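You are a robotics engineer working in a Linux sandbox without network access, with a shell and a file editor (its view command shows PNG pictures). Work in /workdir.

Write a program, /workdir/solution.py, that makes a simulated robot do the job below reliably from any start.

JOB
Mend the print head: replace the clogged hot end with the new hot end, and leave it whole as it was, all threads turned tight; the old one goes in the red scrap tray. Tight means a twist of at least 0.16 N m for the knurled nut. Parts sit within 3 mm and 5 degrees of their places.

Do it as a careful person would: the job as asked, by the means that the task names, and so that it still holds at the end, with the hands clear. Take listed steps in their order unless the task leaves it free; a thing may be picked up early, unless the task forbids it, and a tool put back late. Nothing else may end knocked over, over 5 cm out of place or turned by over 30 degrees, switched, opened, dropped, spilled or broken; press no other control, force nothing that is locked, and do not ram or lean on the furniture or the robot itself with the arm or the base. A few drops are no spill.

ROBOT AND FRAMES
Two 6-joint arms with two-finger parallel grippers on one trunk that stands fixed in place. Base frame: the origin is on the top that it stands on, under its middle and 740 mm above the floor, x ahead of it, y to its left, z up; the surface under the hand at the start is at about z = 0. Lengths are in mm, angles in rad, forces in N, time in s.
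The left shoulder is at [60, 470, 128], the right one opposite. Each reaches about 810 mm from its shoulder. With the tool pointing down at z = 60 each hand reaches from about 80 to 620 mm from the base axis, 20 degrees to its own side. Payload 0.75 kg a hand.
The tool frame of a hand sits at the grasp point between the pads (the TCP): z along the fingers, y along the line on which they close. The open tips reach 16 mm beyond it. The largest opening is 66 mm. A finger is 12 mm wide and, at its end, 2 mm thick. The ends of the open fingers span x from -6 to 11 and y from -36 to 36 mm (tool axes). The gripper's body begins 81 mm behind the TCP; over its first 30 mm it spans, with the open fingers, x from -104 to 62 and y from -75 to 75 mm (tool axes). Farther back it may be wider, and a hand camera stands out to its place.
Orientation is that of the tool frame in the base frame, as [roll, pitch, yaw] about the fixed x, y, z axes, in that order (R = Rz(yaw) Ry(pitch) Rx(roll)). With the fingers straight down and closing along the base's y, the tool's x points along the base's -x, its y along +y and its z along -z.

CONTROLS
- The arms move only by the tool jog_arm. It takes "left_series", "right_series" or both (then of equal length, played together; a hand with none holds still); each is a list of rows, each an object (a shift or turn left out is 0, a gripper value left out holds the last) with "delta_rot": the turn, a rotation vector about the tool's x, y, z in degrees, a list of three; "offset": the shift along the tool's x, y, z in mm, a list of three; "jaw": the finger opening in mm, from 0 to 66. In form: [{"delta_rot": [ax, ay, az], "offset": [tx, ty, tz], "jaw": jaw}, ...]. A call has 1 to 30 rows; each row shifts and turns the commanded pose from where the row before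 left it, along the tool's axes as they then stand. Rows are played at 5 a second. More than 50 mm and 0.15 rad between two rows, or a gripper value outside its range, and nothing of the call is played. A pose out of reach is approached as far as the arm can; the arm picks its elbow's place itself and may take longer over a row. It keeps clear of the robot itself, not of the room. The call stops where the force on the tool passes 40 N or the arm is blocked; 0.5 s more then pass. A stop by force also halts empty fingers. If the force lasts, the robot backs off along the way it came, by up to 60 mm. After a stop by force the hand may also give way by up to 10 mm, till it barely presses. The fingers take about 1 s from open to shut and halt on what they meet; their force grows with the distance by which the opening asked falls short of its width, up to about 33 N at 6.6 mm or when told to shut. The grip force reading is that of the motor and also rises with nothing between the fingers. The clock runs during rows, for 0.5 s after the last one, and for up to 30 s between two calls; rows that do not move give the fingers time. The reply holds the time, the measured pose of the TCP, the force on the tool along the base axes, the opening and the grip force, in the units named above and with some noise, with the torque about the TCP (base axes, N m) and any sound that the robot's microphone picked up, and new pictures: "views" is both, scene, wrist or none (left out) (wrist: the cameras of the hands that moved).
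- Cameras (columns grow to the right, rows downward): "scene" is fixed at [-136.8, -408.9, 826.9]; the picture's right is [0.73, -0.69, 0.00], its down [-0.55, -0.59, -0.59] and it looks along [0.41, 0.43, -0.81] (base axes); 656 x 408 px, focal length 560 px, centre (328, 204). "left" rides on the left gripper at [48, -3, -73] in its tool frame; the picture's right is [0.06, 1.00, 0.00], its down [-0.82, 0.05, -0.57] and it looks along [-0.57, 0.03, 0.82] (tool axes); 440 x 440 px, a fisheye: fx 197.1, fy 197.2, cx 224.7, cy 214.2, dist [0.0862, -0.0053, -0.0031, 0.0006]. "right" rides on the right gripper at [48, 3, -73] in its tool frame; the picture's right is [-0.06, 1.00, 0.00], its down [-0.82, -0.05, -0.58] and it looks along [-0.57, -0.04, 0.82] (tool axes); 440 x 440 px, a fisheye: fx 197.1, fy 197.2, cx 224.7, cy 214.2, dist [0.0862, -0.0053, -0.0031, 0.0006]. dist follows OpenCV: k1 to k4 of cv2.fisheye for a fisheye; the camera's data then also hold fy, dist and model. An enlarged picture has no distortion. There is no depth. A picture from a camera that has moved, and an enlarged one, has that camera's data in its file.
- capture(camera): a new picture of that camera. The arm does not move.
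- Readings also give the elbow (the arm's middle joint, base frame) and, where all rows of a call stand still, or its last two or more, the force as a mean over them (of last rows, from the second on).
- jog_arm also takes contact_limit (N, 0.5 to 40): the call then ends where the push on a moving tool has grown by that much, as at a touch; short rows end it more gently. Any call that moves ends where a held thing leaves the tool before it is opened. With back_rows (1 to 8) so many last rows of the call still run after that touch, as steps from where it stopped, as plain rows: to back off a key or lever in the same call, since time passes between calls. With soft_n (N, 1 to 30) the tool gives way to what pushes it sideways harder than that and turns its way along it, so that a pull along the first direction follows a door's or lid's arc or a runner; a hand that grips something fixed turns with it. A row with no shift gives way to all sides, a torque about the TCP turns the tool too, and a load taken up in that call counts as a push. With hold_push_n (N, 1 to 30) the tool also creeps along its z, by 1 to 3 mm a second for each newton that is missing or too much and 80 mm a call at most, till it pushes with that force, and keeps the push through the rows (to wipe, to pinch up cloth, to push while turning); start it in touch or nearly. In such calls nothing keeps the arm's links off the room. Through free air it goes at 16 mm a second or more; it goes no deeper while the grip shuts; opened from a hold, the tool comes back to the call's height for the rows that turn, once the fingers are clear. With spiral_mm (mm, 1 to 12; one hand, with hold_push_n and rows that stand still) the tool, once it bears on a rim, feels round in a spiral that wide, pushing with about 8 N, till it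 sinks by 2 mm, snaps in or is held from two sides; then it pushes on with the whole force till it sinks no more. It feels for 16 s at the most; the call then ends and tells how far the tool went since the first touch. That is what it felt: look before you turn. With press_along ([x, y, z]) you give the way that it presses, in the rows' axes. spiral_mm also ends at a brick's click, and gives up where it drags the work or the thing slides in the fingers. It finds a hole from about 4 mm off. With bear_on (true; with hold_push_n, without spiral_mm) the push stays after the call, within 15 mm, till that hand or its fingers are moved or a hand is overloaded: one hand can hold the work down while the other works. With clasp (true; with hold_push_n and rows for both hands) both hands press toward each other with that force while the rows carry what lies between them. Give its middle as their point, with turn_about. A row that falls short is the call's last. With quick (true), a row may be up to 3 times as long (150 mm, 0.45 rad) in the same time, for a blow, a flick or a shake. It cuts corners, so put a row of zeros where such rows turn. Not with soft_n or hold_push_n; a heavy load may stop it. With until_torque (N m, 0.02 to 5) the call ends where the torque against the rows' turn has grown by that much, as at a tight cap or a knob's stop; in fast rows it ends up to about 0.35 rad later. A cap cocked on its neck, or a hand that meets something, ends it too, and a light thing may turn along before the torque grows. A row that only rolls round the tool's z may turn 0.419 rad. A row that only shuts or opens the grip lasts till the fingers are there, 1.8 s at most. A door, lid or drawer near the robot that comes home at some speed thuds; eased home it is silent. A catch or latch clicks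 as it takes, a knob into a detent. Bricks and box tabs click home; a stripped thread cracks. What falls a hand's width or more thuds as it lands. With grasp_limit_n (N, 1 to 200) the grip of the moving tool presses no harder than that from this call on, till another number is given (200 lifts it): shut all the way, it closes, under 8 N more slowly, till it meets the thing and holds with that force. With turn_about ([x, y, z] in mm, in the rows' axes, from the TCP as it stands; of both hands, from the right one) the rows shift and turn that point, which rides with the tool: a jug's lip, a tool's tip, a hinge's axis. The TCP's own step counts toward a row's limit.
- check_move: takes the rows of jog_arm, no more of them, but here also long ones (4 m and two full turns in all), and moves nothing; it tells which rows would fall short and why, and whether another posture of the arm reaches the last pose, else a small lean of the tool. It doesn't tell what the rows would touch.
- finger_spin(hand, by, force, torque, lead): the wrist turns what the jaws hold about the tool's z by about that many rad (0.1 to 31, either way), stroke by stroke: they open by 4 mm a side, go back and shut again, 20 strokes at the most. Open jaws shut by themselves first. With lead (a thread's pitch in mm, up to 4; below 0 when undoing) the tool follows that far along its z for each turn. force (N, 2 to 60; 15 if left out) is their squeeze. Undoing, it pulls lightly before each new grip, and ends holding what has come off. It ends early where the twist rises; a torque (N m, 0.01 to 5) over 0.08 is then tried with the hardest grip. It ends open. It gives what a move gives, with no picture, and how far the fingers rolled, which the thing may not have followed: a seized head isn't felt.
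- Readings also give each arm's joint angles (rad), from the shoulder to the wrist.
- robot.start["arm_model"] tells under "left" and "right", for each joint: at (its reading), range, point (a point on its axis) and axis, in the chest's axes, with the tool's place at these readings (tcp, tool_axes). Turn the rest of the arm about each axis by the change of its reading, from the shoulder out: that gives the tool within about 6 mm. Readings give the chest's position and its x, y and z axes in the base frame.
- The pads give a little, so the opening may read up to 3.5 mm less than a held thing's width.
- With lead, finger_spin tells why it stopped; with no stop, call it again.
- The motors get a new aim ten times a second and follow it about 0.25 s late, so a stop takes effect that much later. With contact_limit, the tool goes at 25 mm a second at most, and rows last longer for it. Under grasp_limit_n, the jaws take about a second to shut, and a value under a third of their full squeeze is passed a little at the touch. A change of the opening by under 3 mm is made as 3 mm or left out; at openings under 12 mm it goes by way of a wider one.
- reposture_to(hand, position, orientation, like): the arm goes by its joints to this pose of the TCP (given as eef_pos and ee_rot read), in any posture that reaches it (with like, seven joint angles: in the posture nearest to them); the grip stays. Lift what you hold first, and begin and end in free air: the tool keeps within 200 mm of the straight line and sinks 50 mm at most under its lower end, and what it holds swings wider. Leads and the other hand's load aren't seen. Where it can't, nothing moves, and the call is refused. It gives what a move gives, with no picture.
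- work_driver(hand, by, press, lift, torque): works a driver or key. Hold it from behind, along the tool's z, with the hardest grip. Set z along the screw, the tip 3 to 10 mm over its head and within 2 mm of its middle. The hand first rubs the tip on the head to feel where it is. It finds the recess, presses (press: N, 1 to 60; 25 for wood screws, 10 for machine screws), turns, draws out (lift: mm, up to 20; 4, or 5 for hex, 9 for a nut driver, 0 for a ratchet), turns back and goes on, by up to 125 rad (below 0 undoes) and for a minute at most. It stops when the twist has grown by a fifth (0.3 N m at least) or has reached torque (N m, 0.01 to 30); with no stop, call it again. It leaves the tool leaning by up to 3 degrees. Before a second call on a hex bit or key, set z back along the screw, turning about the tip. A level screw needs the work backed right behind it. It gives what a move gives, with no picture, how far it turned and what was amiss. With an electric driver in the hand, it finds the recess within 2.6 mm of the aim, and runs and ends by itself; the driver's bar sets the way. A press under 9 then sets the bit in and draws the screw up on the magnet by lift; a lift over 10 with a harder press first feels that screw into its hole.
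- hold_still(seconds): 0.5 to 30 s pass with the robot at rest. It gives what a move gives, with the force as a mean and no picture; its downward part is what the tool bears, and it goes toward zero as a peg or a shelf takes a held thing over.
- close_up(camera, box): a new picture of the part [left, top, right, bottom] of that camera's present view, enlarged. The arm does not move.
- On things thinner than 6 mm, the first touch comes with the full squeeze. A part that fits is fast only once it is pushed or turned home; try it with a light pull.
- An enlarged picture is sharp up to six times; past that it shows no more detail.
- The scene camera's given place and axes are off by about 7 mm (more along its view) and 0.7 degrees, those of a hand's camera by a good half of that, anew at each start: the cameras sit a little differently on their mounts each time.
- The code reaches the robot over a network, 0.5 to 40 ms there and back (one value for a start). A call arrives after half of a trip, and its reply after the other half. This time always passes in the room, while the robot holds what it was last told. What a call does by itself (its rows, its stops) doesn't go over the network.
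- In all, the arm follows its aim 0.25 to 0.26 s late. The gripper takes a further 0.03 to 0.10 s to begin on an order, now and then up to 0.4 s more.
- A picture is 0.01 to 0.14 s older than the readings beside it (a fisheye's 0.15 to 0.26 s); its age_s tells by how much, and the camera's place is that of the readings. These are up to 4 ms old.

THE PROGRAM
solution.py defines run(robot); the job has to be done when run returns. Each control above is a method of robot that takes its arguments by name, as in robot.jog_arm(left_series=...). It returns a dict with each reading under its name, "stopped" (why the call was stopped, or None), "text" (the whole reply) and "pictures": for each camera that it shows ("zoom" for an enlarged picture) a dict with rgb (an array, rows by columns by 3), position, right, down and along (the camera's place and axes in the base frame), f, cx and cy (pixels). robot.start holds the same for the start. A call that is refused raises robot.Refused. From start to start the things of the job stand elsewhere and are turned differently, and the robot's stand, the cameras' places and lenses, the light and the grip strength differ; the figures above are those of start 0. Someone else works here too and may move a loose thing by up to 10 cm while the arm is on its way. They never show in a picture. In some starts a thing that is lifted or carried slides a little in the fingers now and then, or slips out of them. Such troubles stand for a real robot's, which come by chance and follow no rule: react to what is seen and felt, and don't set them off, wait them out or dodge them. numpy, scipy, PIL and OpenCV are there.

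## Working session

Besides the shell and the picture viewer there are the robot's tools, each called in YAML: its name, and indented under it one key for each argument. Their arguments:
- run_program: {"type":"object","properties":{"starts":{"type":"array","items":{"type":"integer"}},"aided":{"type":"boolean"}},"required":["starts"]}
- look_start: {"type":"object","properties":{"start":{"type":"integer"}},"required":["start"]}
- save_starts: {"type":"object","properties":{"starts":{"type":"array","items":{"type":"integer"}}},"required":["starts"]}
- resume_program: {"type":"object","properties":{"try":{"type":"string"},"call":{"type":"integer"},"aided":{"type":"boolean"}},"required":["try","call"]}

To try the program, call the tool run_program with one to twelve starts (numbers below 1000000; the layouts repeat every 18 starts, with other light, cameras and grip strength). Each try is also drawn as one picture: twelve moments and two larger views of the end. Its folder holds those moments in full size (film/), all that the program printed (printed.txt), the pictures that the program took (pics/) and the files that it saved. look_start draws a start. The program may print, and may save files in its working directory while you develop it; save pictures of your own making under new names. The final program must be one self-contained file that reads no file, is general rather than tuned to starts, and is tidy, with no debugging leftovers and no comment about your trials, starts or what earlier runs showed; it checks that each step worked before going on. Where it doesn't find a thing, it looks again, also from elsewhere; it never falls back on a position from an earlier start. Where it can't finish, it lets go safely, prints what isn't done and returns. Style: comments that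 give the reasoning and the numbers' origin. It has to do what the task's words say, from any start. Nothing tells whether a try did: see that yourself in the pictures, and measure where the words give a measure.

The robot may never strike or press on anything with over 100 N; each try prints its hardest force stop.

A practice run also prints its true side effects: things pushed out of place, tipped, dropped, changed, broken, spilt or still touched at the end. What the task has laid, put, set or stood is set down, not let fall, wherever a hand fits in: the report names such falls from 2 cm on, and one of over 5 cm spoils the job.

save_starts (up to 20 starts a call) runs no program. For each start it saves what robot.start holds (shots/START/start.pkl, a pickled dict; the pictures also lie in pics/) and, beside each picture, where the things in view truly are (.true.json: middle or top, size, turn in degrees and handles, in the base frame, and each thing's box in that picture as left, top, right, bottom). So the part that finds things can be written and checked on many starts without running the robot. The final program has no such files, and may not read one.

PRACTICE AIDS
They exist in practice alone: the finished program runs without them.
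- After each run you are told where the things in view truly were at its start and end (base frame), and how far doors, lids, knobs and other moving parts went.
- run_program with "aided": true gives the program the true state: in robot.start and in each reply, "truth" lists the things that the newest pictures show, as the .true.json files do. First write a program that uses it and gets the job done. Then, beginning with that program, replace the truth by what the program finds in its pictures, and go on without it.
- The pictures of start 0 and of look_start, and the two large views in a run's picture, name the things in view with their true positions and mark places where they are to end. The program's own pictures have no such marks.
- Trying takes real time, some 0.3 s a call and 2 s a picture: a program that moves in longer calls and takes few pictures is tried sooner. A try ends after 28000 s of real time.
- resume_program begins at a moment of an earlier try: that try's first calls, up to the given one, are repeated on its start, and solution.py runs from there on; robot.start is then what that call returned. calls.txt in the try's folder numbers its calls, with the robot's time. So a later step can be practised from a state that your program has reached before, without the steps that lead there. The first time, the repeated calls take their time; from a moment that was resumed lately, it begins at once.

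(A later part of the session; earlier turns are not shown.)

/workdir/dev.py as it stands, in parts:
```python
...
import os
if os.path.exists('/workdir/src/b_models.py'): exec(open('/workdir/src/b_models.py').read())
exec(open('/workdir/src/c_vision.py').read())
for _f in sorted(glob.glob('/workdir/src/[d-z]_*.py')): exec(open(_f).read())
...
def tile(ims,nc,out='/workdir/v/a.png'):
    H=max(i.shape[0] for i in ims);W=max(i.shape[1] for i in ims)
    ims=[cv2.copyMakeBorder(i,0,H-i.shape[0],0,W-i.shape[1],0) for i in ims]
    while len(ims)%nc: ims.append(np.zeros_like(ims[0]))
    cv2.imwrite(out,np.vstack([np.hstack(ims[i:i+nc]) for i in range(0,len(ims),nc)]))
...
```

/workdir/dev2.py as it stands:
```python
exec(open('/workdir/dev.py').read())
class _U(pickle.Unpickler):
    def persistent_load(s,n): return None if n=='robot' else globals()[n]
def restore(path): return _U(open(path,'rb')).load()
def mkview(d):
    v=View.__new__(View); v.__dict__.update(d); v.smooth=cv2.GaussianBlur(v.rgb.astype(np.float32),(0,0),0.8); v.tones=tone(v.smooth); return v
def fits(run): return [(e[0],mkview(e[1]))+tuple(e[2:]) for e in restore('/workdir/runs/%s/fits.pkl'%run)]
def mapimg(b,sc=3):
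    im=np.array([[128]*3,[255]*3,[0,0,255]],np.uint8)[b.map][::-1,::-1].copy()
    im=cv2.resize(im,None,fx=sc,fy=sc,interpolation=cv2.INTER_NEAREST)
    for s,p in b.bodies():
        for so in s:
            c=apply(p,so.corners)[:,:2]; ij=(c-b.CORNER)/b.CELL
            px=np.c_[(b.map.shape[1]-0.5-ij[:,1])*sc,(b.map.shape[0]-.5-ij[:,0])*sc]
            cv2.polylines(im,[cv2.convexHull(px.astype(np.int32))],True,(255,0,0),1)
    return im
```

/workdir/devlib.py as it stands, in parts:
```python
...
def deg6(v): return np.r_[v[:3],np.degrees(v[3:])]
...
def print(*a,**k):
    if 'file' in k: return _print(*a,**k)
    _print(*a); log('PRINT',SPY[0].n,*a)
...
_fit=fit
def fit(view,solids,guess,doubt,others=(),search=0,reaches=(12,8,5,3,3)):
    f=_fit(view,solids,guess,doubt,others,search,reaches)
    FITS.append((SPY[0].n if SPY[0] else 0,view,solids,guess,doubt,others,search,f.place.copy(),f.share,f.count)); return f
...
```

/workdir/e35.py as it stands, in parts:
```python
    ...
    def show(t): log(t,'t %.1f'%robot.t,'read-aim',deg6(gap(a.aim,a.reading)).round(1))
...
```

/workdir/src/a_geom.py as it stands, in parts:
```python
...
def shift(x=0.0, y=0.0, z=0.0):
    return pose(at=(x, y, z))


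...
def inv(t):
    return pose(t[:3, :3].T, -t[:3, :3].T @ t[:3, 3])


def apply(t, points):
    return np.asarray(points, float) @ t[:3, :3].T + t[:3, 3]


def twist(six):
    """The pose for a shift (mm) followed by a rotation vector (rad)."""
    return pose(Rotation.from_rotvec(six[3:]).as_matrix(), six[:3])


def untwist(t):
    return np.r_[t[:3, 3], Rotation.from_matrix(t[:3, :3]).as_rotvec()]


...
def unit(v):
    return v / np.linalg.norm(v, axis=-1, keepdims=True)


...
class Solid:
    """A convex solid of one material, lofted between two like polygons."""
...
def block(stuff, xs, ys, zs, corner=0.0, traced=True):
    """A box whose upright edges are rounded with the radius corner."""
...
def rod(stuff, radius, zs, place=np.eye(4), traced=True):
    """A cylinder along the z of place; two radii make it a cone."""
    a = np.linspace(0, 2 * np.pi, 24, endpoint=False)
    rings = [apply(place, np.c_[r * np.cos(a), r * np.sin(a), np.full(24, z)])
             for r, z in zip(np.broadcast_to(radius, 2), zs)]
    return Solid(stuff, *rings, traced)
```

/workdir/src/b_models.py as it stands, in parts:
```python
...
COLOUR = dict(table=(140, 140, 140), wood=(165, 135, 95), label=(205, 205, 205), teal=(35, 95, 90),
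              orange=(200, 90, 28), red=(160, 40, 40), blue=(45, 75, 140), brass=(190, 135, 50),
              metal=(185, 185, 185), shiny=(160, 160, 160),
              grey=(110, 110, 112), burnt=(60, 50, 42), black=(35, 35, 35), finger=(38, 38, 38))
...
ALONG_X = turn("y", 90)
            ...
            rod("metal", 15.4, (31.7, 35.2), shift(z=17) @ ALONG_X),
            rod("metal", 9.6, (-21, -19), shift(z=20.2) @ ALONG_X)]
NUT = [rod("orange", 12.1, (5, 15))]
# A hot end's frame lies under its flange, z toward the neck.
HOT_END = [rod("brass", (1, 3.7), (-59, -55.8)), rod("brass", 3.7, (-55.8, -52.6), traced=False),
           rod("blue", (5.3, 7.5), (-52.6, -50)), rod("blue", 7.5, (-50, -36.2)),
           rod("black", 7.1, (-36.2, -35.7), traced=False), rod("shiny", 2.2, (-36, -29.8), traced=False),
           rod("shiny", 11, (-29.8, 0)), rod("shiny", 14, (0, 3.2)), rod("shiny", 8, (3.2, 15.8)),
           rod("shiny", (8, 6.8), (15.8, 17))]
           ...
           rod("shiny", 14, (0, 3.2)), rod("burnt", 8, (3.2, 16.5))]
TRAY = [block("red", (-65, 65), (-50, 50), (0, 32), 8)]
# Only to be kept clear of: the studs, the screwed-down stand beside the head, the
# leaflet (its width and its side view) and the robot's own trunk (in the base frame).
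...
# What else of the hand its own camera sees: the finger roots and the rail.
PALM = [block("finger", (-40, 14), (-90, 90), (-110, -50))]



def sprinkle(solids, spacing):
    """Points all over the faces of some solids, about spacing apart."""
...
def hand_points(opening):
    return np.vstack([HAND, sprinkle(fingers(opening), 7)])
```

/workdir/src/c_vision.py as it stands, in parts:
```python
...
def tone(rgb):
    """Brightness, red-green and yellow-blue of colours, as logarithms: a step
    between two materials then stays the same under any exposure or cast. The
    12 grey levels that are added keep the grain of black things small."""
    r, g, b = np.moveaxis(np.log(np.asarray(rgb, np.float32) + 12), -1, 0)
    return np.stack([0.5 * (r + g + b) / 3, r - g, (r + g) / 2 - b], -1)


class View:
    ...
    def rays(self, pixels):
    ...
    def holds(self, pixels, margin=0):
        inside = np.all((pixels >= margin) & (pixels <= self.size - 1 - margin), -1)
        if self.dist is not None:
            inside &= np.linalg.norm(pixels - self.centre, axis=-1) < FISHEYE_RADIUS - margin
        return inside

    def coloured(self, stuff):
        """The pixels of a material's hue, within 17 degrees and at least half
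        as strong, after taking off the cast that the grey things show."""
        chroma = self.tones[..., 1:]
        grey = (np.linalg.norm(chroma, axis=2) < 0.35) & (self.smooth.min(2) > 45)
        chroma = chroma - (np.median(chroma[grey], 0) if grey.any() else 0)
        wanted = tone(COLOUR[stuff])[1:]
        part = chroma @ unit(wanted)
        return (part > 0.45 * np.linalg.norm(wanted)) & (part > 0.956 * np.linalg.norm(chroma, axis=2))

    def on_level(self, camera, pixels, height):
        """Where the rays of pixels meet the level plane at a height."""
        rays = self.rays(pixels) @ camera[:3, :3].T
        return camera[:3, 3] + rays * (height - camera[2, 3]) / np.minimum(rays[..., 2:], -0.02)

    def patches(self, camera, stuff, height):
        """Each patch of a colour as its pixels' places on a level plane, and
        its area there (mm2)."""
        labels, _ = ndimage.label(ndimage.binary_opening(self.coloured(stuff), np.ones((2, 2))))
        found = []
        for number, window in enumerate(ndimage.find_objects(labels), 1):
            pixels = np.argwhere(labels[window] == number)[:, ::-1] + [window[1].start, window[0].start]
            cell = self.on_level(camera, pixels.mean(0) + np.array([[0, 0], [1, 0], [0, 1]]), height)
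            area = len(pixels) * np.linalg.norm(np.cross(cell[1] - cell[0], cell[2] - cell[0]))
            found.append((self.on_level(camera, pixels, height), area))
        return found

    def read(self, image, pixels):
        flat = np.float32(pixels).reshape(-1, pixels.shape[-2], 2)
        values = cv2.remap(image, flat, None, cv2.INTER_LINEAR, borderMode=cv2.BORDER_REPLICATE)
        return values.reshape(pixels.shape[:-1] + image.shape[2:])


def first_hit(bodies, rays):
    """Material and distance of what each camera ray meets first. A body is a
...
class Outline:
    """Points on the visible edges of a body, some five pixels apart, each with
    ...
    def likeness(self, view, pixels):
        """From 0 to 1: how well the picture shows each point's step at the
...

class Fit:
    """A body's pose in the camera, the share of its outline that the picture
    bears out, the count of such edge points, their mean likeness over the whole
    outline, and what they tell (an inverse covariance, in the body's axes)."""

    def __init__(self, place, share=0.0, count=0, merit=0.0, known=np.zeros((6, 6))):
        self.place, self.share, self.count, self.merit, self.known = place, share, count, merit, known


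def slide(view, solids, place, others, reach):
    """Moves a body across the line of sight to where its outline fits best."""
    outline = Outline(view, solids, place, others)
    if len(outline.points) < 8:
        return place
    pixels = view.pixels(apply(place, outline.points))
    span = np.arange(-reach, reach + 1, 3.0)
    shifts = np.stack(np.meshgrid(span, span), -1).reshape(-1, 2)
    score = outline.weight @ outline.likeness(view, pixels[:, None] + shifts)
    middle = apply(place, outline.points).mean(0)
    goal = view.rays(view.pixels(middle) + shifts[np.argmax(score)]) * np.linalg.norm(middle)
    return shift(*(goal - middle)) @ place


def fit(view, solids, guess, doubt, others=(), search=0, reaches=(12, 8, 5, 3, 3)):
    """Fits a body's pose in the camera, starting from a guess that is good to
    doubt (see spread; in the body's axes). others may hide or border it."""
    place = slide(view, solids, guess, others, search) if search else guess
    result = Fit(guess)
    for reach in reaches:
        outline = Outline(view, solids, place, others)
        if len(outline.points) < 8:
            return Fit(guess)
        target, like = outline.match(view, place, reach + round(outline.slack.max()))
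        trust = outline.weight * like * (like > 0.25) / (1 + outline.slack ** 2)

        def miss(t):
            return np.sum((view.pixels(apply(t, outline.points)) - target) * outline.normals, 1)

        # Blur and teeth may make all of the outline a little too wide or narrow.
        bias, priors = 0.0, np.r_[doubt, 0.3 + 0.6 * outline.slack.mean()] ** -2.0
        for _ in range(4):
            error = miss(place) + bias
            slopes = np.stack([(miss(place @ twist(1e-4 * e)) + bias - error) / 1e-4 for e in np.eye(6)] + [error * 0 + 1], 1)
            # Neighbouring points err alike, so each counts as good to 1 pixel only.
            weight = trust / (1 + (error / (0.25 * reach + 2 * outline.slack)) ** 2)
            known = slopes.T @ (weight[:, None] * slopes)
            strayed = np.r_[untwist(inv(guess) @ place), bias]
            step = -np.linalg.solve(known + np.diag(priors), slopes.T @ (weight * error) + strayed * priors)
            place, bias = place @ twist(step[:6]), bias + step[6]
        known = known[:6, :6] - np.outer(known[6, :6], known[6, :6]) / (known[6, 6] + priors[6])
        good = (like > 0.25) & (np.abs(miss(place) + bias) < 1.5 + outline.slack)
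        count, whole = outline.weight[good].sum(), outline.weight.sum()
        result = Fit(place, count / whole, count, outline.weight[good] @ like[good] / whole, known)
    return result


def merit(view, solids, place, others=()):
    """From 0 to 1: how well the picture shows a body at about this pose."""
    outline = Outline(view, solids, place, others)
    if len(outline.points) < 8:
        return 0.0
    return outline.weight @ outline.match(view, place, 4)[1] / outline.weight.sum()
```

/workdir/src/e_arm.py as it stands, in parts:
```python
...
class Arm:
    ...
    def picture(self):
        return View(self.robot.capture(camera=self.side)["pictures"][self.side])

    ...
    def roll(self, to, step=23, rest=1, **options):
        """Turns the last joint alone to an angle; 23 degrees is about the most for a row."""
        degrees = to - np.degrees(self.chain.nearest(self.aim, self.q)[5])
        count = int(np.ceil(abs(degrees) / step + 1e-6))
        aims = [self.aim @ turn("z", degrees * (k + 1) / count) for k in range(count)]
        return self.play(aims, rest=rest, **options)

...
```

```bash
cd /workdir && for s in 18 20 22 24 27 29 31 35; do echo "-- $s"; grep -h "INJECT\|LANDED\|TROUBLE\|STOP.*force\|CRASH" runs/037_start$s/log.txt | sed 's/knurled //; s/\.0//g' | cut -c1-130 | paste - - | sed 's/  */ /g; s/LANDED [a-z ]*//'; done
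```

```text
-- 18
 INJECT 95 nut [ 107. -107. 117.]	 [([191, -12, 116], -90, 0), ([153, -79, 20], 118, 180)]
 INJECT 190 nut [176. -11. 133.]	 [([191, -12, 121], 141, 0), ([153, -79, 20], 118, 180)]
 INJECT 220 extruder [210. -70. 140.]	 [([342, -218, 18], -4, 0), ([342, -218, 18], -4, 0)]
 INJECT 251 clogged hot end [182. -37. 226.]	 [([191, -40, 55], -85, 0), ([191, -40, 55], -85, 0)]
 INJECT 279 new hot end [186. 9. 267.]	 [([59, 5, 12], 25, 84), ([59, 5, 12], 25, 84)]
-- 20
 INJECT 83 nut [ 160. -157. 91.]	 [([241, -12, 116], -90, 0), ([163, -165, 8], 135, 0)]
 INJECT 175 nut [242. -9. 125.]	 [([241, -12, 121], 140, 0), ([163, -165, 8], 135, 0)]
 INJECT 204 extruder [185. -75. 130.]	 [([105, -33, 18], -142, 0), ([105, -33, 18], -142, 0)]
 INJECT 235 clogged hot end [241. -37. 206.]	 [([329, -163, 12], 56, 84), ([329, -163, 12], 56, 84)]
 INJECT 262 new hot end [127. 84. 59.]	 [([119, 98, 12], -16, 84), ([119, 98, 12], -16, 84)]
-- 22
 INJECT 86 nut [ 193. -169. 115.]	 [([241, -62, 116], -90, 0), ([88, -159, 8], 107, 0)]
 INJECT 173 nut [238. -61. 131.]	 [([241, -62, 121], 141, 0), ([88, -159, 8], 107, 0)]
 INJECT 201 extruder [238. -87. 118.]	 [([248, -90, 94], -90, 0), ([248, -90, 94], -90, 0)]
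 STOP 221 stopped in row 5 (right hand): the force on the tool passed its limit at 48 N (the readings are from after the stop); 	TROUBLE stopped in row 5 (right hand): the force on the tool passed its limit at 48 N (the readings are from after the stop); the 
 INJECT 250 new hot end [ 126. -219. 28.]	 [([140, -241, 12], -172, 84), ([140, -241, 12], -172, 84)]
-- 24
 INJECT 84 nut [ 235. -101. 164.]	 [([241, -62, 116], -90, 0), ([237, -101, 117], 118, 0)]
 INJECT 180 nut [188. 41. 91.]	 [([177, 36, 8], 148, 0), ([237, -101, 117], 118, 0)]
 INJECT 209 extruder [234. -70. 137.]	 [([53, 76, 18], 114, 173), ([53, 76, 18], 114, 173)]
 INJECT 236 clogged hot end [239. -88. 266.]	 [([241, -90, 55], -86, 0), ([241, -90, 55], -86, 0)]
 INJECT 268 new hot end [126. 61. 87.]	 [([131, 37, 12], -133, 84), ([131, 37, 12], -133, 84)]
-- 27
 INJECT 86 nut [ 95. -144. 110.]	 [([191, -112, 116], -90, 0), ([85, -147, 12], 136, 90)]
 INJECT 180 nut [ 128. -129. 121.]	 [([101, -142, 8], 124, 180), ([80, -150, 12], 129, 90)]
 INJECT 210 extruder [ 192. -143. 126.]	 [([278, -77, 28], -49, 90), ([278, -77, 28], -49, 90)]
 INJECT 240 clogged hot end [ 190. -144. 207.]	 [([191, -140, 55], -95, 0), ([191, -140, 55], -95, 0)]
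 INJECT 273 new hot end [ 88. -237. 146.]	 [([80, -213, 12], 26, 84), ([80, -213, 12], 26, 84)]
-- 29
 INJECT 83 nut [189. 33. 124.]	 [([241, -12, 116], -90, 0), ([180, 25, 8], -176, 180)]
 INJECT 168 nut [226. 14. 125.]	 [([218, 14, 20], 120, 0), ([180, 25, 8], -176, 180)]
 INJECT 194 extruder [239. -23. 156.]	 [([156, -2, 18], 91, 173), ([156, -2, 18], 91, 173)]
 INJECT 221 clogged hot end [252. -40. 145.]	 [([241, -40, 55], -109, 0), ([241, -40, 55], -109, 0)]
 INJECT 254 new hot end [ -3. -52. 280.]	 [([-62, -216, 11], -105, 91), ([-62, -216, 11], -105, 91)]
-- 31
 INJECT 98 nut [198. -67. 125.]	 [([191, -12, 116], -90, 0), ([340, -188, 12], 39, 90)]
 INJECT 201 nut [189. -12. 143.]	 [([203, -21, 117], 118, 0), ([340, -188, 12], 39, 90)]
 INJECT 231 extruder [176. -34. 142.]	 [([298, 65, 18], -128, 0), ([298, 65, 18], -128, 0)]
 INJECT 256 clogged hot end [175. -32. 137.]	 [([191, -40, 55], -76, 0), ([191, -40, 55], -76, 0)]
 INJECT 295 new hot end [ 63. 208. 78.]	 [([133, 230, 12], -82, 84), ([133, 230, 12], -82, 84)]
-- 35
 INJECT 91 nut [206. -1. 138.]	 [([241, -12, 116], -90, 0), ([199, 2, 20], 124, 0)]
 INJECT 187 nut [233. 1. 143.]	 [([198, 59, 8], 127, 0), ([199, 2, 20], 124, 0)]
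 INJECT 213 extruder [234. -27. 153.]	 [([3, -181, 18], -176, 180), ([3, -181, 18], -176, 180)]
 INJECT 238 clogged hot end [247. -41. 144.]	 [([241, -40, 55], -76, 0), ([241, -40, 55], -76, 0)]
 INJECT 270 new hot end [117. -84. 54.]	 [([142, -76, 12], -77, 84), ([142, -76, 12], -77, 84)]
```

```bash
cd /workdir && cat > t21.py <<'E'
exec(open('dev2.py').read())
ims=[]
for s,k,vi,zi in [(18,0,0,1),(27,0,0,1),(27,1,0,0),(31,0,0,1),(29,0,0,1),(31,1,0,0),(24,2,0,0),(27,2,0,0),(29,2,0,0),(35,2,0,0),(20,3,0,0),(18,3,0,0)]:
    i,b,views=restore('runs/037_start%d/drops.pkl'%s)[k]
    zs=views[vi][4]; z=zs[min(zi,len(zs)-1)]
    im=z[2]['rgb'][...,::-1]; f=400/max(im.shape); im=cv2.resize(im,None,fx=f,fy=f,interpolation=cv2.INTER_AREA); cv2.putText(im,'%d %d t%d'%(s,k,z[0]['tilt']),(5,20),0,.6,(0,255,255),2); ims.append(im)
tile(ims,4)
E
python3 t21.py
```

```text
(no output)
```

View /workdir/v/a.png

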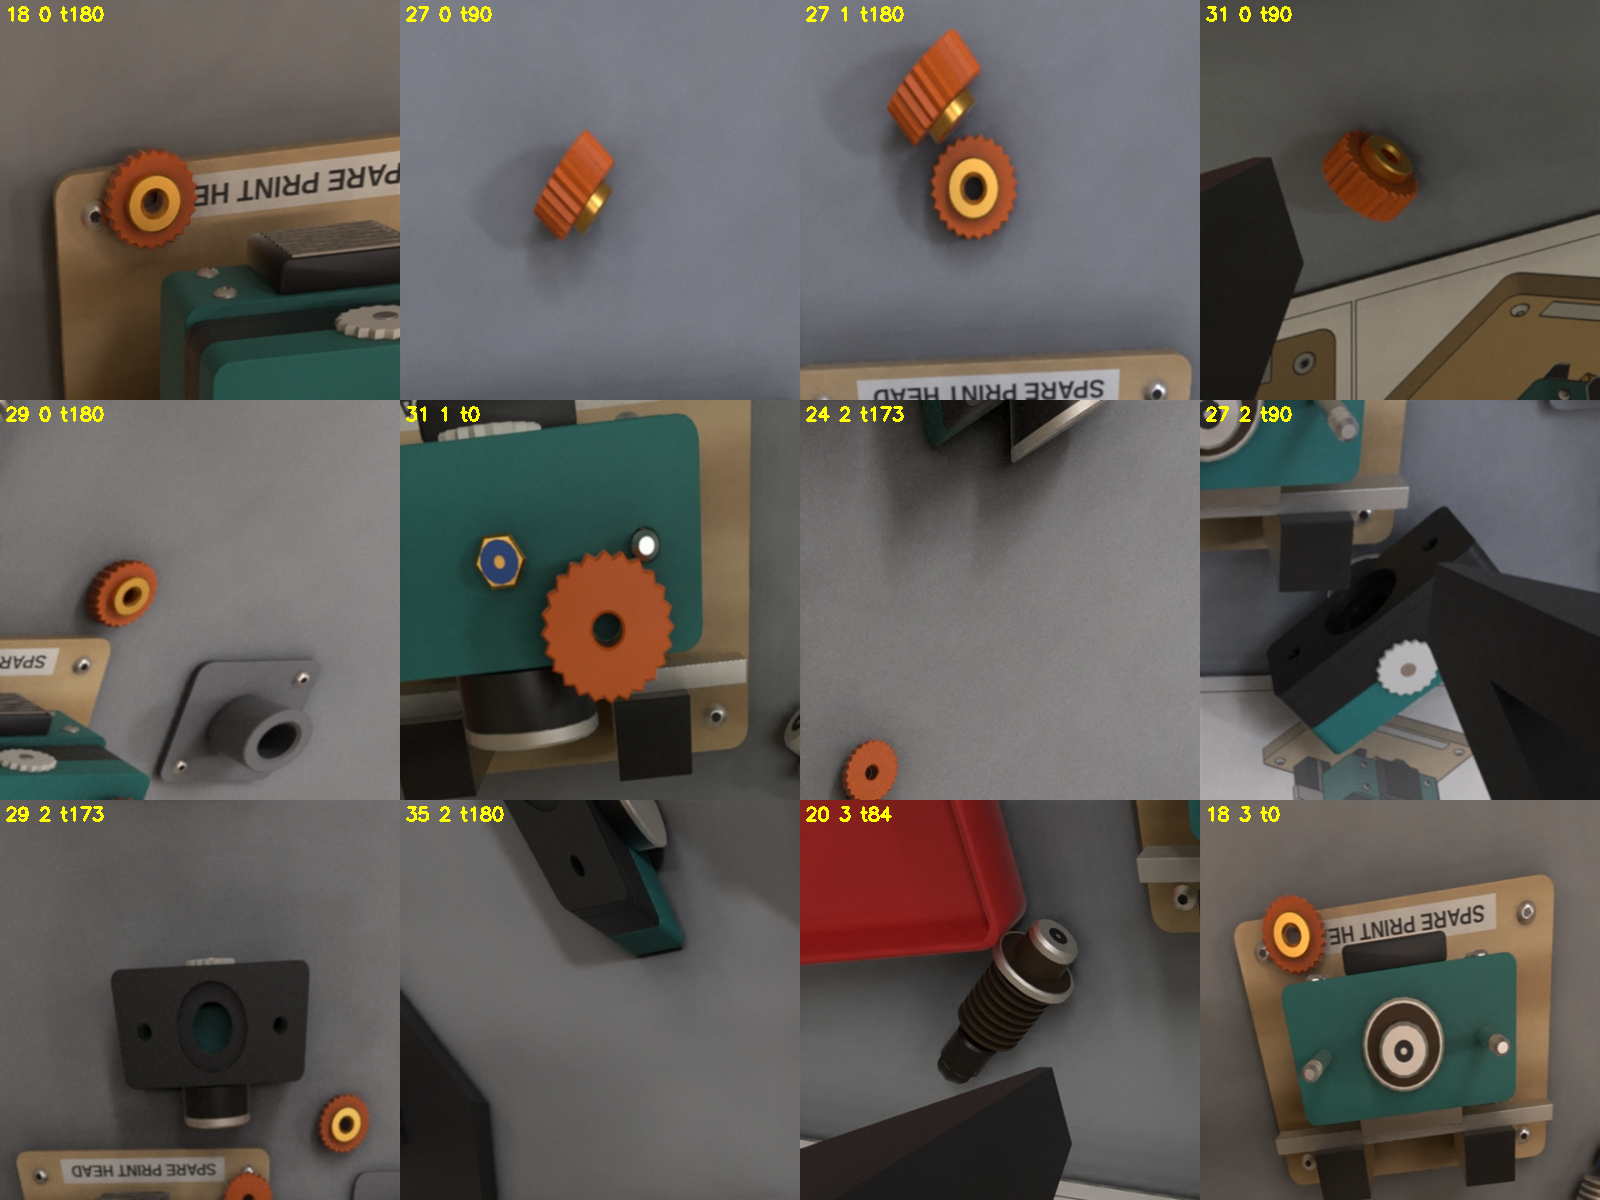

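```bash
cd /workdir && cat > t22.py <<'E'
exec(open('dev2.py').read())
ims=[]
for s,k,vi in [(27,0,2),(24,2,0),(35,2,0),(35,2,1),(29,4,1),(18,4,0)]:
    i,b,views=restore('runs/037_start%d/drops.pkl'%s)[k]
    im=views[vi][3]['rgb'][...,::-1]; im=cv2.resize(im,None,fx=1.2,fy=1.2); cv2.putText(im,'%d %d'%(s,k),(5,20),0,.6,(0,255,255),2); ims.append(im)
tile(ims,3)
E
python3 t22.py
```

```text
(no output)
```

View /workdir/v/a.png

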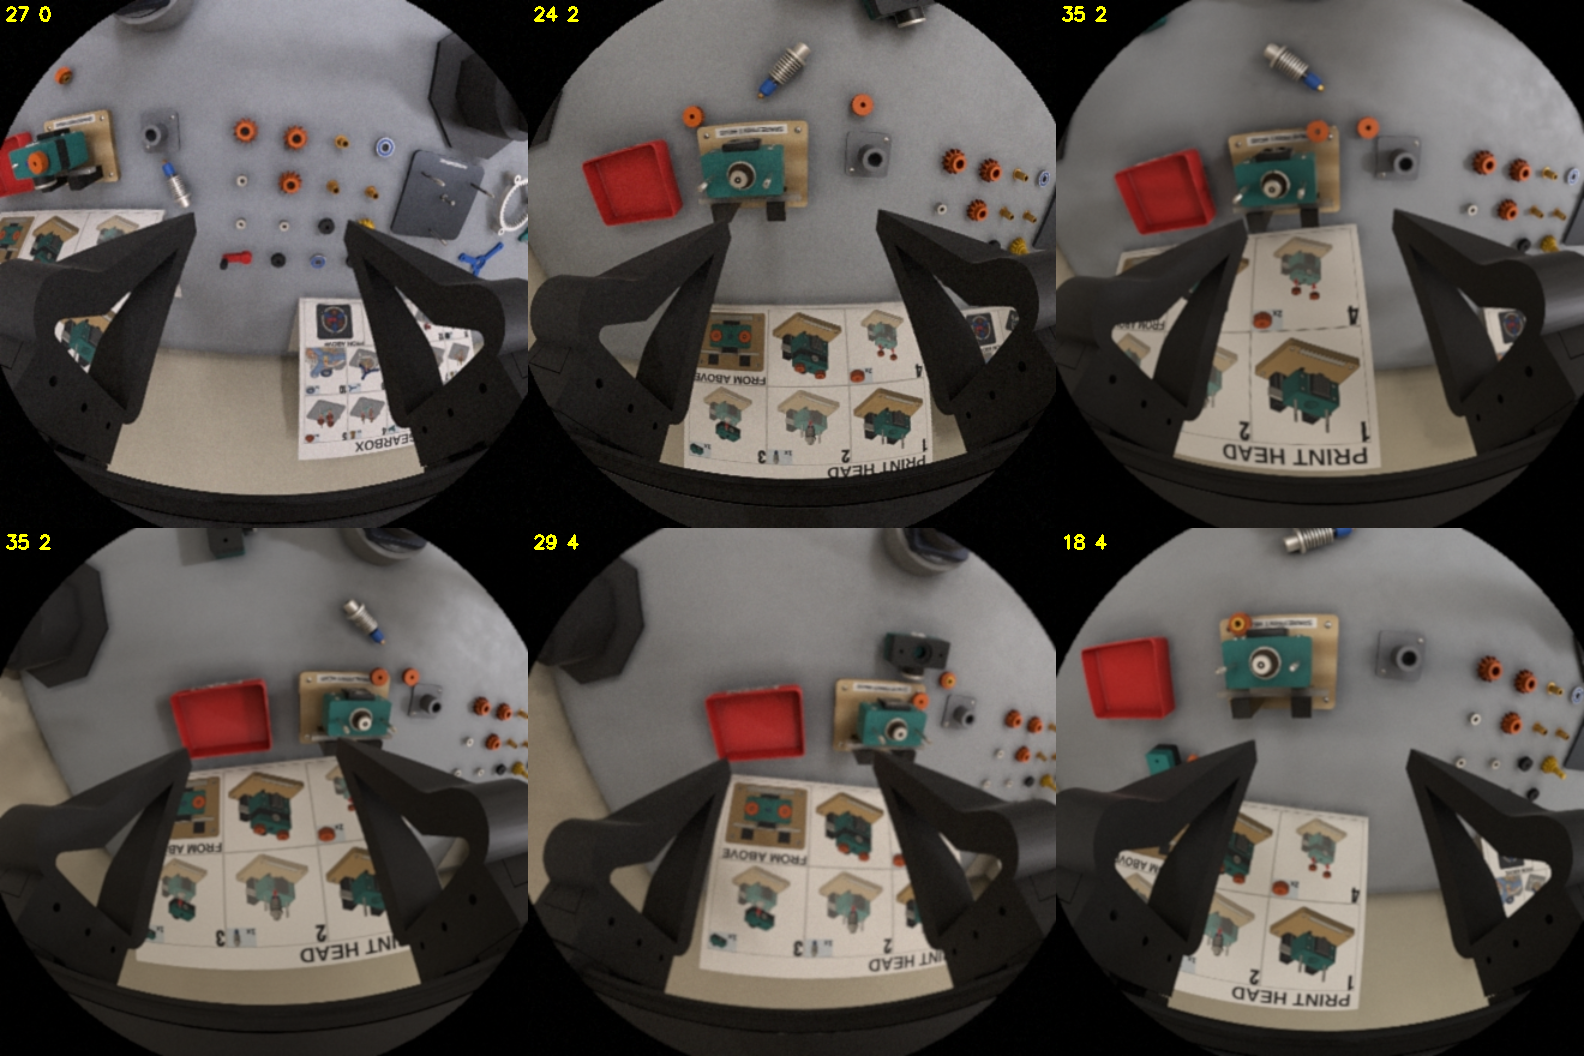

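```bash
cd /workdir && cp -r src src_v036 && cat ed.py
python3 - <<'E'
exec(open('/workdir/ed.py').read())
import re
p='/workdir/src/b_models.py'; s=open(p).read()
s=s.replace('''            rod("metal", 9.6, (-21, -19), shift(z=20.2) @ ALONG_X)]
NUT = [rod("orange", 12.1, (5, 15))]''','''            rod("metal", 9.6, (-21, -19), shift(z=20.2) @ ALONG_X),
            rod("brass", 4.2, (33, 37), traced=False)]
NUT = [rod("brass", 6.8, (0, 5)), rod("orange", 12.1, (5, 15))]''')
s=s.replace('''TRAY = [block("red", (-65, 65), (-50, 50), (0, 32), 8)]
''','''RIM = np.array([(65, 45), (60, 50), (-60, 50), (-65, 45), (-65, -45), (-60, -50), (60, -50), (65, -45)])
TRAY = [block("red", (-61, 61), (-46, 46), (0, 4), traced=False)] + [
    Solid("red", *[np.c_[[a, b, 0.94 * b, 0.94 * a], [z] * 4] for z in (0, 32)]) for a, b in zip(RIM, np.roll(RIM, 1, 0))]
''')
s=s.replace("(-110, -50))]\n\n\n\n","(-110, -50))]\n\n\n")
s+='''

def over_table(tool, opening, table=0.0):
    """The room under a hand. The finger tips are placed by sight and count
    double; the body is out on a lever and counts two fifths."""
    points = hand_points(opening)
    return np.min((apply(tool, points)[:, 2] - table) * np.where(points[:, 2] > 0, 2, 0.4))
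'''
open(p,'w').write(s)

p='/workdir/src/c_vision.py'; s=open(p).read()
a=s.index('    def coloured(self, stuff):'); b=s.index('    def on_level(')
s=s[:a]+'''    def coloured(self, stuff):
        """The pixels of a material's hue, within 17 degrees and at least half
        as strong, after taking off the cast that the grey things show. Black
        is what has under half of their brightness."""
        chroma = self.tones[..., 1:]
        grey = (np.linalg.norm(chroma, axis=2) < 0.35) & (self.smooth.min(2) > 45)
        if not grey.any():
            return grey
        if stuff == "black":
            return self.smooth.max(2) < 0.5 * np.median(self.smooth[grey])
        chroma = chroma - np.median(chroma[grey], 0)
        wanted = tone(COLOUR[stuff])[1:]
        part = chroma @ unit(wanted)
        return (part > 0.45 * np.linalg.norm(wanted)) & (part > 0.956 * np.linalg.norm(chroma, axis=2))

'''+s[b:]
a=s.index('    def patches(self'); b=s.index('    def read(self')
s=s[:a]+'''    def patches(self, camera, stuff, bodies=()):
        """The middle pixel of each patch of a colour, and the area (mm2) of table
        that it covers. What known bodies account for is left out."""
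        mask = self.coloured(stuff)
        pixels = np.argwhere(mask)[:, ::-1]
        alike = ("black", "finger", "burnt", "teal") if stuff == "black" else (stuff,)
        known = np.zeros_like(mask)
        known[mask] = np.isin(first_hit(bodies, self.rays(pixels))[0], alike) | ~self.holds(pixels, 2)
        labels, _ = ndimage.label(ndimage.binary_opening(mask & ~ndimage.binary_dilation(known, iterations=2), np.ones((2, 2))))
        found = []
        for number, window in enumerate(ndimage.find_objects(labels), 1):
            pixels = np.argwhere(labels[window] == number)[:, ::-1] + [window[1].start, window[0].start]
            cell = self.on_level(camera, pixels.mean(0) + np.array([[0, 0], [1, 0], [0, 1]]), 0)
            found.append((pixels.mean(0), len(pixels) * np.linalg.norm(np.cross(cell[1] - cell[0], cell[2] - cell[0]))))
        return found

'''+s[b:]
a=s.index('class Fit:'); b=s.index('    result = Fit(guess)')
s=s[:a]+'''class Fit:
    """A body's pose in the camera, the share of its outline that the picture
    bears out, the count of such edge points, the outline's mean likeness, and what
    it tells (an inverse covariance, in the body's axes). Its worth sums the likeness
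    above 0.3, about what chance gives, and so compares outlines of unlike length."""

    def __init__(self, place, length=1.0, count=0.0, likeness=0.0, known=np.zeros((6, 6))):
        self.place, self.count, self.known = place, count, known
        self.share, self.merit, self.worth = count / length, likeness / length, likeness - 0.3 * length


def best(fits, count=1):
    return sorted(fits, key=lambda found: -found.worth)[:count]


def slide(view, solids, place, others, reach):
    """Moves a body across the line of sight, by up to reach pixels, to where
    its outline fits best."""
    outline = Outline(view, solids, place, others)
    if len(outline.points) < 8:
        return Fit(place, 100)
    pixels = view.pixels(apply(place, outline.points))
    span = 3.0 * np.arange(-round(reach / 3), round(reach / 3) + 1)
    shifts = np.stack(np.meshgrid(span, span), -1).reshape(-1, 2)
    score = outline.weight @ outline.likeness(view, pixels[:, None] + shifts)
    middle = apply(place, outline.points).mean(0)
    goal = view.rays(view.pixels(middle) + shifts[np.argmax(score)]) * np.linalg.norm(middle)
    return Fit(shift(*(goal - middle)) @ place, outline.weight.sum(), likeness=score.max())


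def fit(view, solids, guess, doubt, others=(), search=0, reaches=(12, 8, 5, 3, 3), start=None):
    """Fits a body's pose in the camera to a guess that is good to doubt (see
    spread; in the body's axes). others may hide or border it."""
    place = guess if start is None else start
    if search:
        place = slide(view, solids, place, others, search).place
'''+s[b:]
s=s.replace("    result = Fit(guess)\n    for reach","    for reach").replace("            return Fit(guess)\n","            return Fit(guess, 100)\n")
a=s.index('        known = known[:6, :6] - np.outer')
s=s[:a]+'''    known = known[:6, :6] - np.outer(known[6, :6], known[6, :6]) / (known[6, 6] + priors[6])
    good = (like > 0.25) & (np.abs(miss(place) + bias) < 1.5 + outline.slack)
    return Fit(place, outline.weight.sum(), outline.weight[good].sum(), outline.weight[good] @ like[good], known)


def refine(view, solids, guess, doubt, others):
    """A fit in an enlarged picture. Shadows and fins can hold an outline in a
    wrong place, so a doubtful one is begun anew from poses strewn round the guess."""
    fits = [fit(view, solids, guess, doubt, others, search) for search in (0, 48)]
    if best(fits)[0].share < 0.85:
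        strewn = np.random.default_rng(0).normal(size=(40, 6)) * 1.7 * doubt
        starts = best((slide(view, solids, guess @ twist(six), others, 42) for six in strewn), 5)
        fits += [fit(view, solids, guess, doubt, others, reaches=(8, 5, 3, 3), start=start.place) for start in starts]
    return best(fits)[0]
'''
open(p,'w').write(s)
E
sed -i 's/^def fit(view,solids,guess,doubt,others=(),search=0,reaches=(12,8,5,3,3)):/def fit(view,solids,guess,doubt,others=(),search=0,reaches=(12,8,5,3,3),start=None):/; s/f=_fit(view,solids,guess,doubt,others,search,reaches)/f=_fit(view,solids,guess,doubt,others,search,reaches,start)/' devlib.py
cat > t23.py <<'E'
# refine on the logged hot-end measures
exec(open('dev2.py').read())
for run in sys.argv[1:]:
    F=[e for e in fits(run) if len(e[2])==len(HOT_END) and e[1].dist is None and abs(e[4][0]-3)<.01 and abs(e[4][1]-4)<.01]
    for n in sorted({e[0] for e in F}):
        E=[e for e in F if e[0]==n]; _,v,s,g,d,o,se,p,sh,c=max(E,key=lambda e:e[-2]); t=time.time()
        f=refine(v,HOT_END,g,d,o)
        print(run,n,'%.2f -> %.2f m%.2f n%d'%(sh,f.share,f.merit,f.count),deg6(untwist(inv(g)@f.place)).round(1),'%.1fs'%(time.time()-t))
E
python3 t23.py 036_start12 036_start7 036_start16
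```

```text
def sub(f,a,b,c=1):
    s=open(f).read(); assert a in s,(f,a); open(f,'w').write(s.replace(a,b,c))
def cut(f,a,b,new):
    """replace from marker a up to (not including) marker b (None = end)"""
    s=open(f).read(); i=s.index(a); k=len(s) if b is None else s.index(b,i+1); open(f,'w').write(s[:i]+new+s[k:])
036_start12 15 0.88 -> 0.88 m0.54 n140 [ 2.  -3.2 -1.1  3.5  1.7 -0. ] 0.1s
036_start12 207 0.52 -> 0.74 m0.47 n130 [  1.4 -14.1  -9.7  -1.3   4.7  -0. ] 1.4s
036_start12 212 0.89 -> 0.89 m0.55 n156 [ 2.1 -3.2 -1.2  3.3  1.2  0. ] 0.2s
036_start12 216 0.55 -> 0.64 m0.41 n115 [ -2.2 -14.4  -8.1  -1.9   2.9  -0. ] 1.4s
036_start12 221 0.54 -> 0.87 m0.54 n156 [ 2.  -4.6 -0.1  5.4  2.2  0. ] 1.4s
036_start12 222 0.36 -> 0.85 m0.52 n153 [ 1.8  6.1 -0.4 -8.4  1.5  0. ] 1.4s
036_start12 225 0.62 -> 0.90 m0.61 n100 [ 0.6 -5.8 -0.5  5.6  0.4 -0. ] 1.1s
036_start12 229 0.10 -> 0.54 m0.34 n96 [  1.7 -17.1 -15.6   2.1  -4.    0. ] 1.4s
036_start12 234 0.90 -> 0.90 m0.56 n157 [ 1.7 -3.4 -1.   3.5  1.2  0. ] 0.2s
036_start12 238 0.47 -> 0.73 m0.45 n126 [  1.3 -13.9 -10.3  -1.3   3.5  -0. ] 1.4s
036_start12 243 0.56 -> 0.89 m0.55 n157 [ 1.8 -4.6 -0.1  5.5  2.9  0. ] 1.4s
036_start12 244 0.37 -> 0.90 m0.55 n160 [ 1.4  5.6 -0.4 -7.9  2.   0. ] 1.4s
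036_start12 247 0.88 -> 0.88 m0.60 n97 [ 0.5 -5.  -0.5  4.4 -0.1 -0. ] 0.1s
036_start12 251 0.62 -> 0.62 m0.37 n109 [  8.6 -13.3 -10.2  -2.6  14.7   0. ] 1.4s
036_start12 256 0.89 -> 0.89 m0.55 n157 [ 1.7 -3.  -1.   3.4  1.2  0. ] 0.2s
036_start12 260 0.71 -> 0.71 m0.44 n128 [  0.4 -14.8  -7.7  -1.7   7.1   0. ] 1.5s
036_start12 262 0.69 -> 0.80 m0.52 n132 [-3.7 -1.2 -1.3  1.3 -5.5 -0. ] 1.3s
036_start12 267 0.87 -> 0.87 m0.53 n154 [ 1.7 -4.4 -0.7  5.4  1.4 -0. ] 0.1s
036_start12 271 0.60 -> 0.74 m0.47 n129 [  1.7 -13.8 -10.   -1.5   4.5  -0. ] 1.2s
036_start7 7 0.63 -> 0.93 m0.65 n108 [ 1.2  7.6 -0.8 -9.4  1.1 -0. ] 1.0s
036_start7 239 0.58 -> 0.89 m0.59 n142 [ 2.2  6.1 -0.8 -5.8 -2.4  0. ] 1.3s
036_start7 242 0.66 -> 0.85 m0.56 n129 [ 1.   5.3 -0.1 -6.7  3.   0. ] 1.3s
036_start7 244 0.83 -> 0.83 m0.56 n137 [-0.7  2.2  0.4 -2.7 -0.  -0. ] 1.3s
036_start7 246 0.86 -> 0.86 m0.56 n172 [-0.2 -0.7 -0.6 -0.1 -0.1 -0. ] 0.2s
036_start16 16 0.41 -> 0.41 m0.28 n38 [-0.5  1.6 -2.  -1.4 -3.2 -0. ] 1.0s
036_start16 17 0.63 -> 0.77 m0.55 n78 [ -2.8   6.4  -5.4  -5.6 -12.    0. ] 1.0s
036_start16 237 0.45 -> 0.64 m0.43 n98 [ -3.5   3.9  -4.5  -5.7 -10.9  -0. ] 1.2s
036_start16 238 0.39 -> 0.68 m0.45 n110 [ -3.2  -6.8  -5.4   9.5 -11.4  -0. ] 1.1s
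036_start16 243 0.43 -> 0.71 m0.48 n44 [ -0.7 -14.   -1.7  17.9  -4.2   0. ] 0.9s
036_start16 244 0.73 -> 0.86 m0.63 n63 [ -3.5   2.9  -4.8  -2.7 -13.5   0. ] 0.9s
036_start16 247 0.66 -> 0.70 m0.39 n131 [-11.6   1.3   1.3  -1.6 -11.4   0. ] 1.3s
036_start16 249 0.65 -> 0.65 m0.37 n122 [-1.2  0.2  0.  -0.1 -0.4  0. ] 1.4s
036_start16 251 0.70 -> 0.70 m0.41 n142 [-0.4  0.4 -0.2 -0.1 -0.9  0. ] 1.4s
036_start16 266 0.89 -> 0.89 m0.58 n147 [ 2.1  0.4 -0.1 -0.   2.   0. ] 0.1s
036_start16 268 0.86 -> 0.86 m0.57 n157 [-0.4 -0.1  0.6  0.1 -0.2  0. ] 0.2s
```

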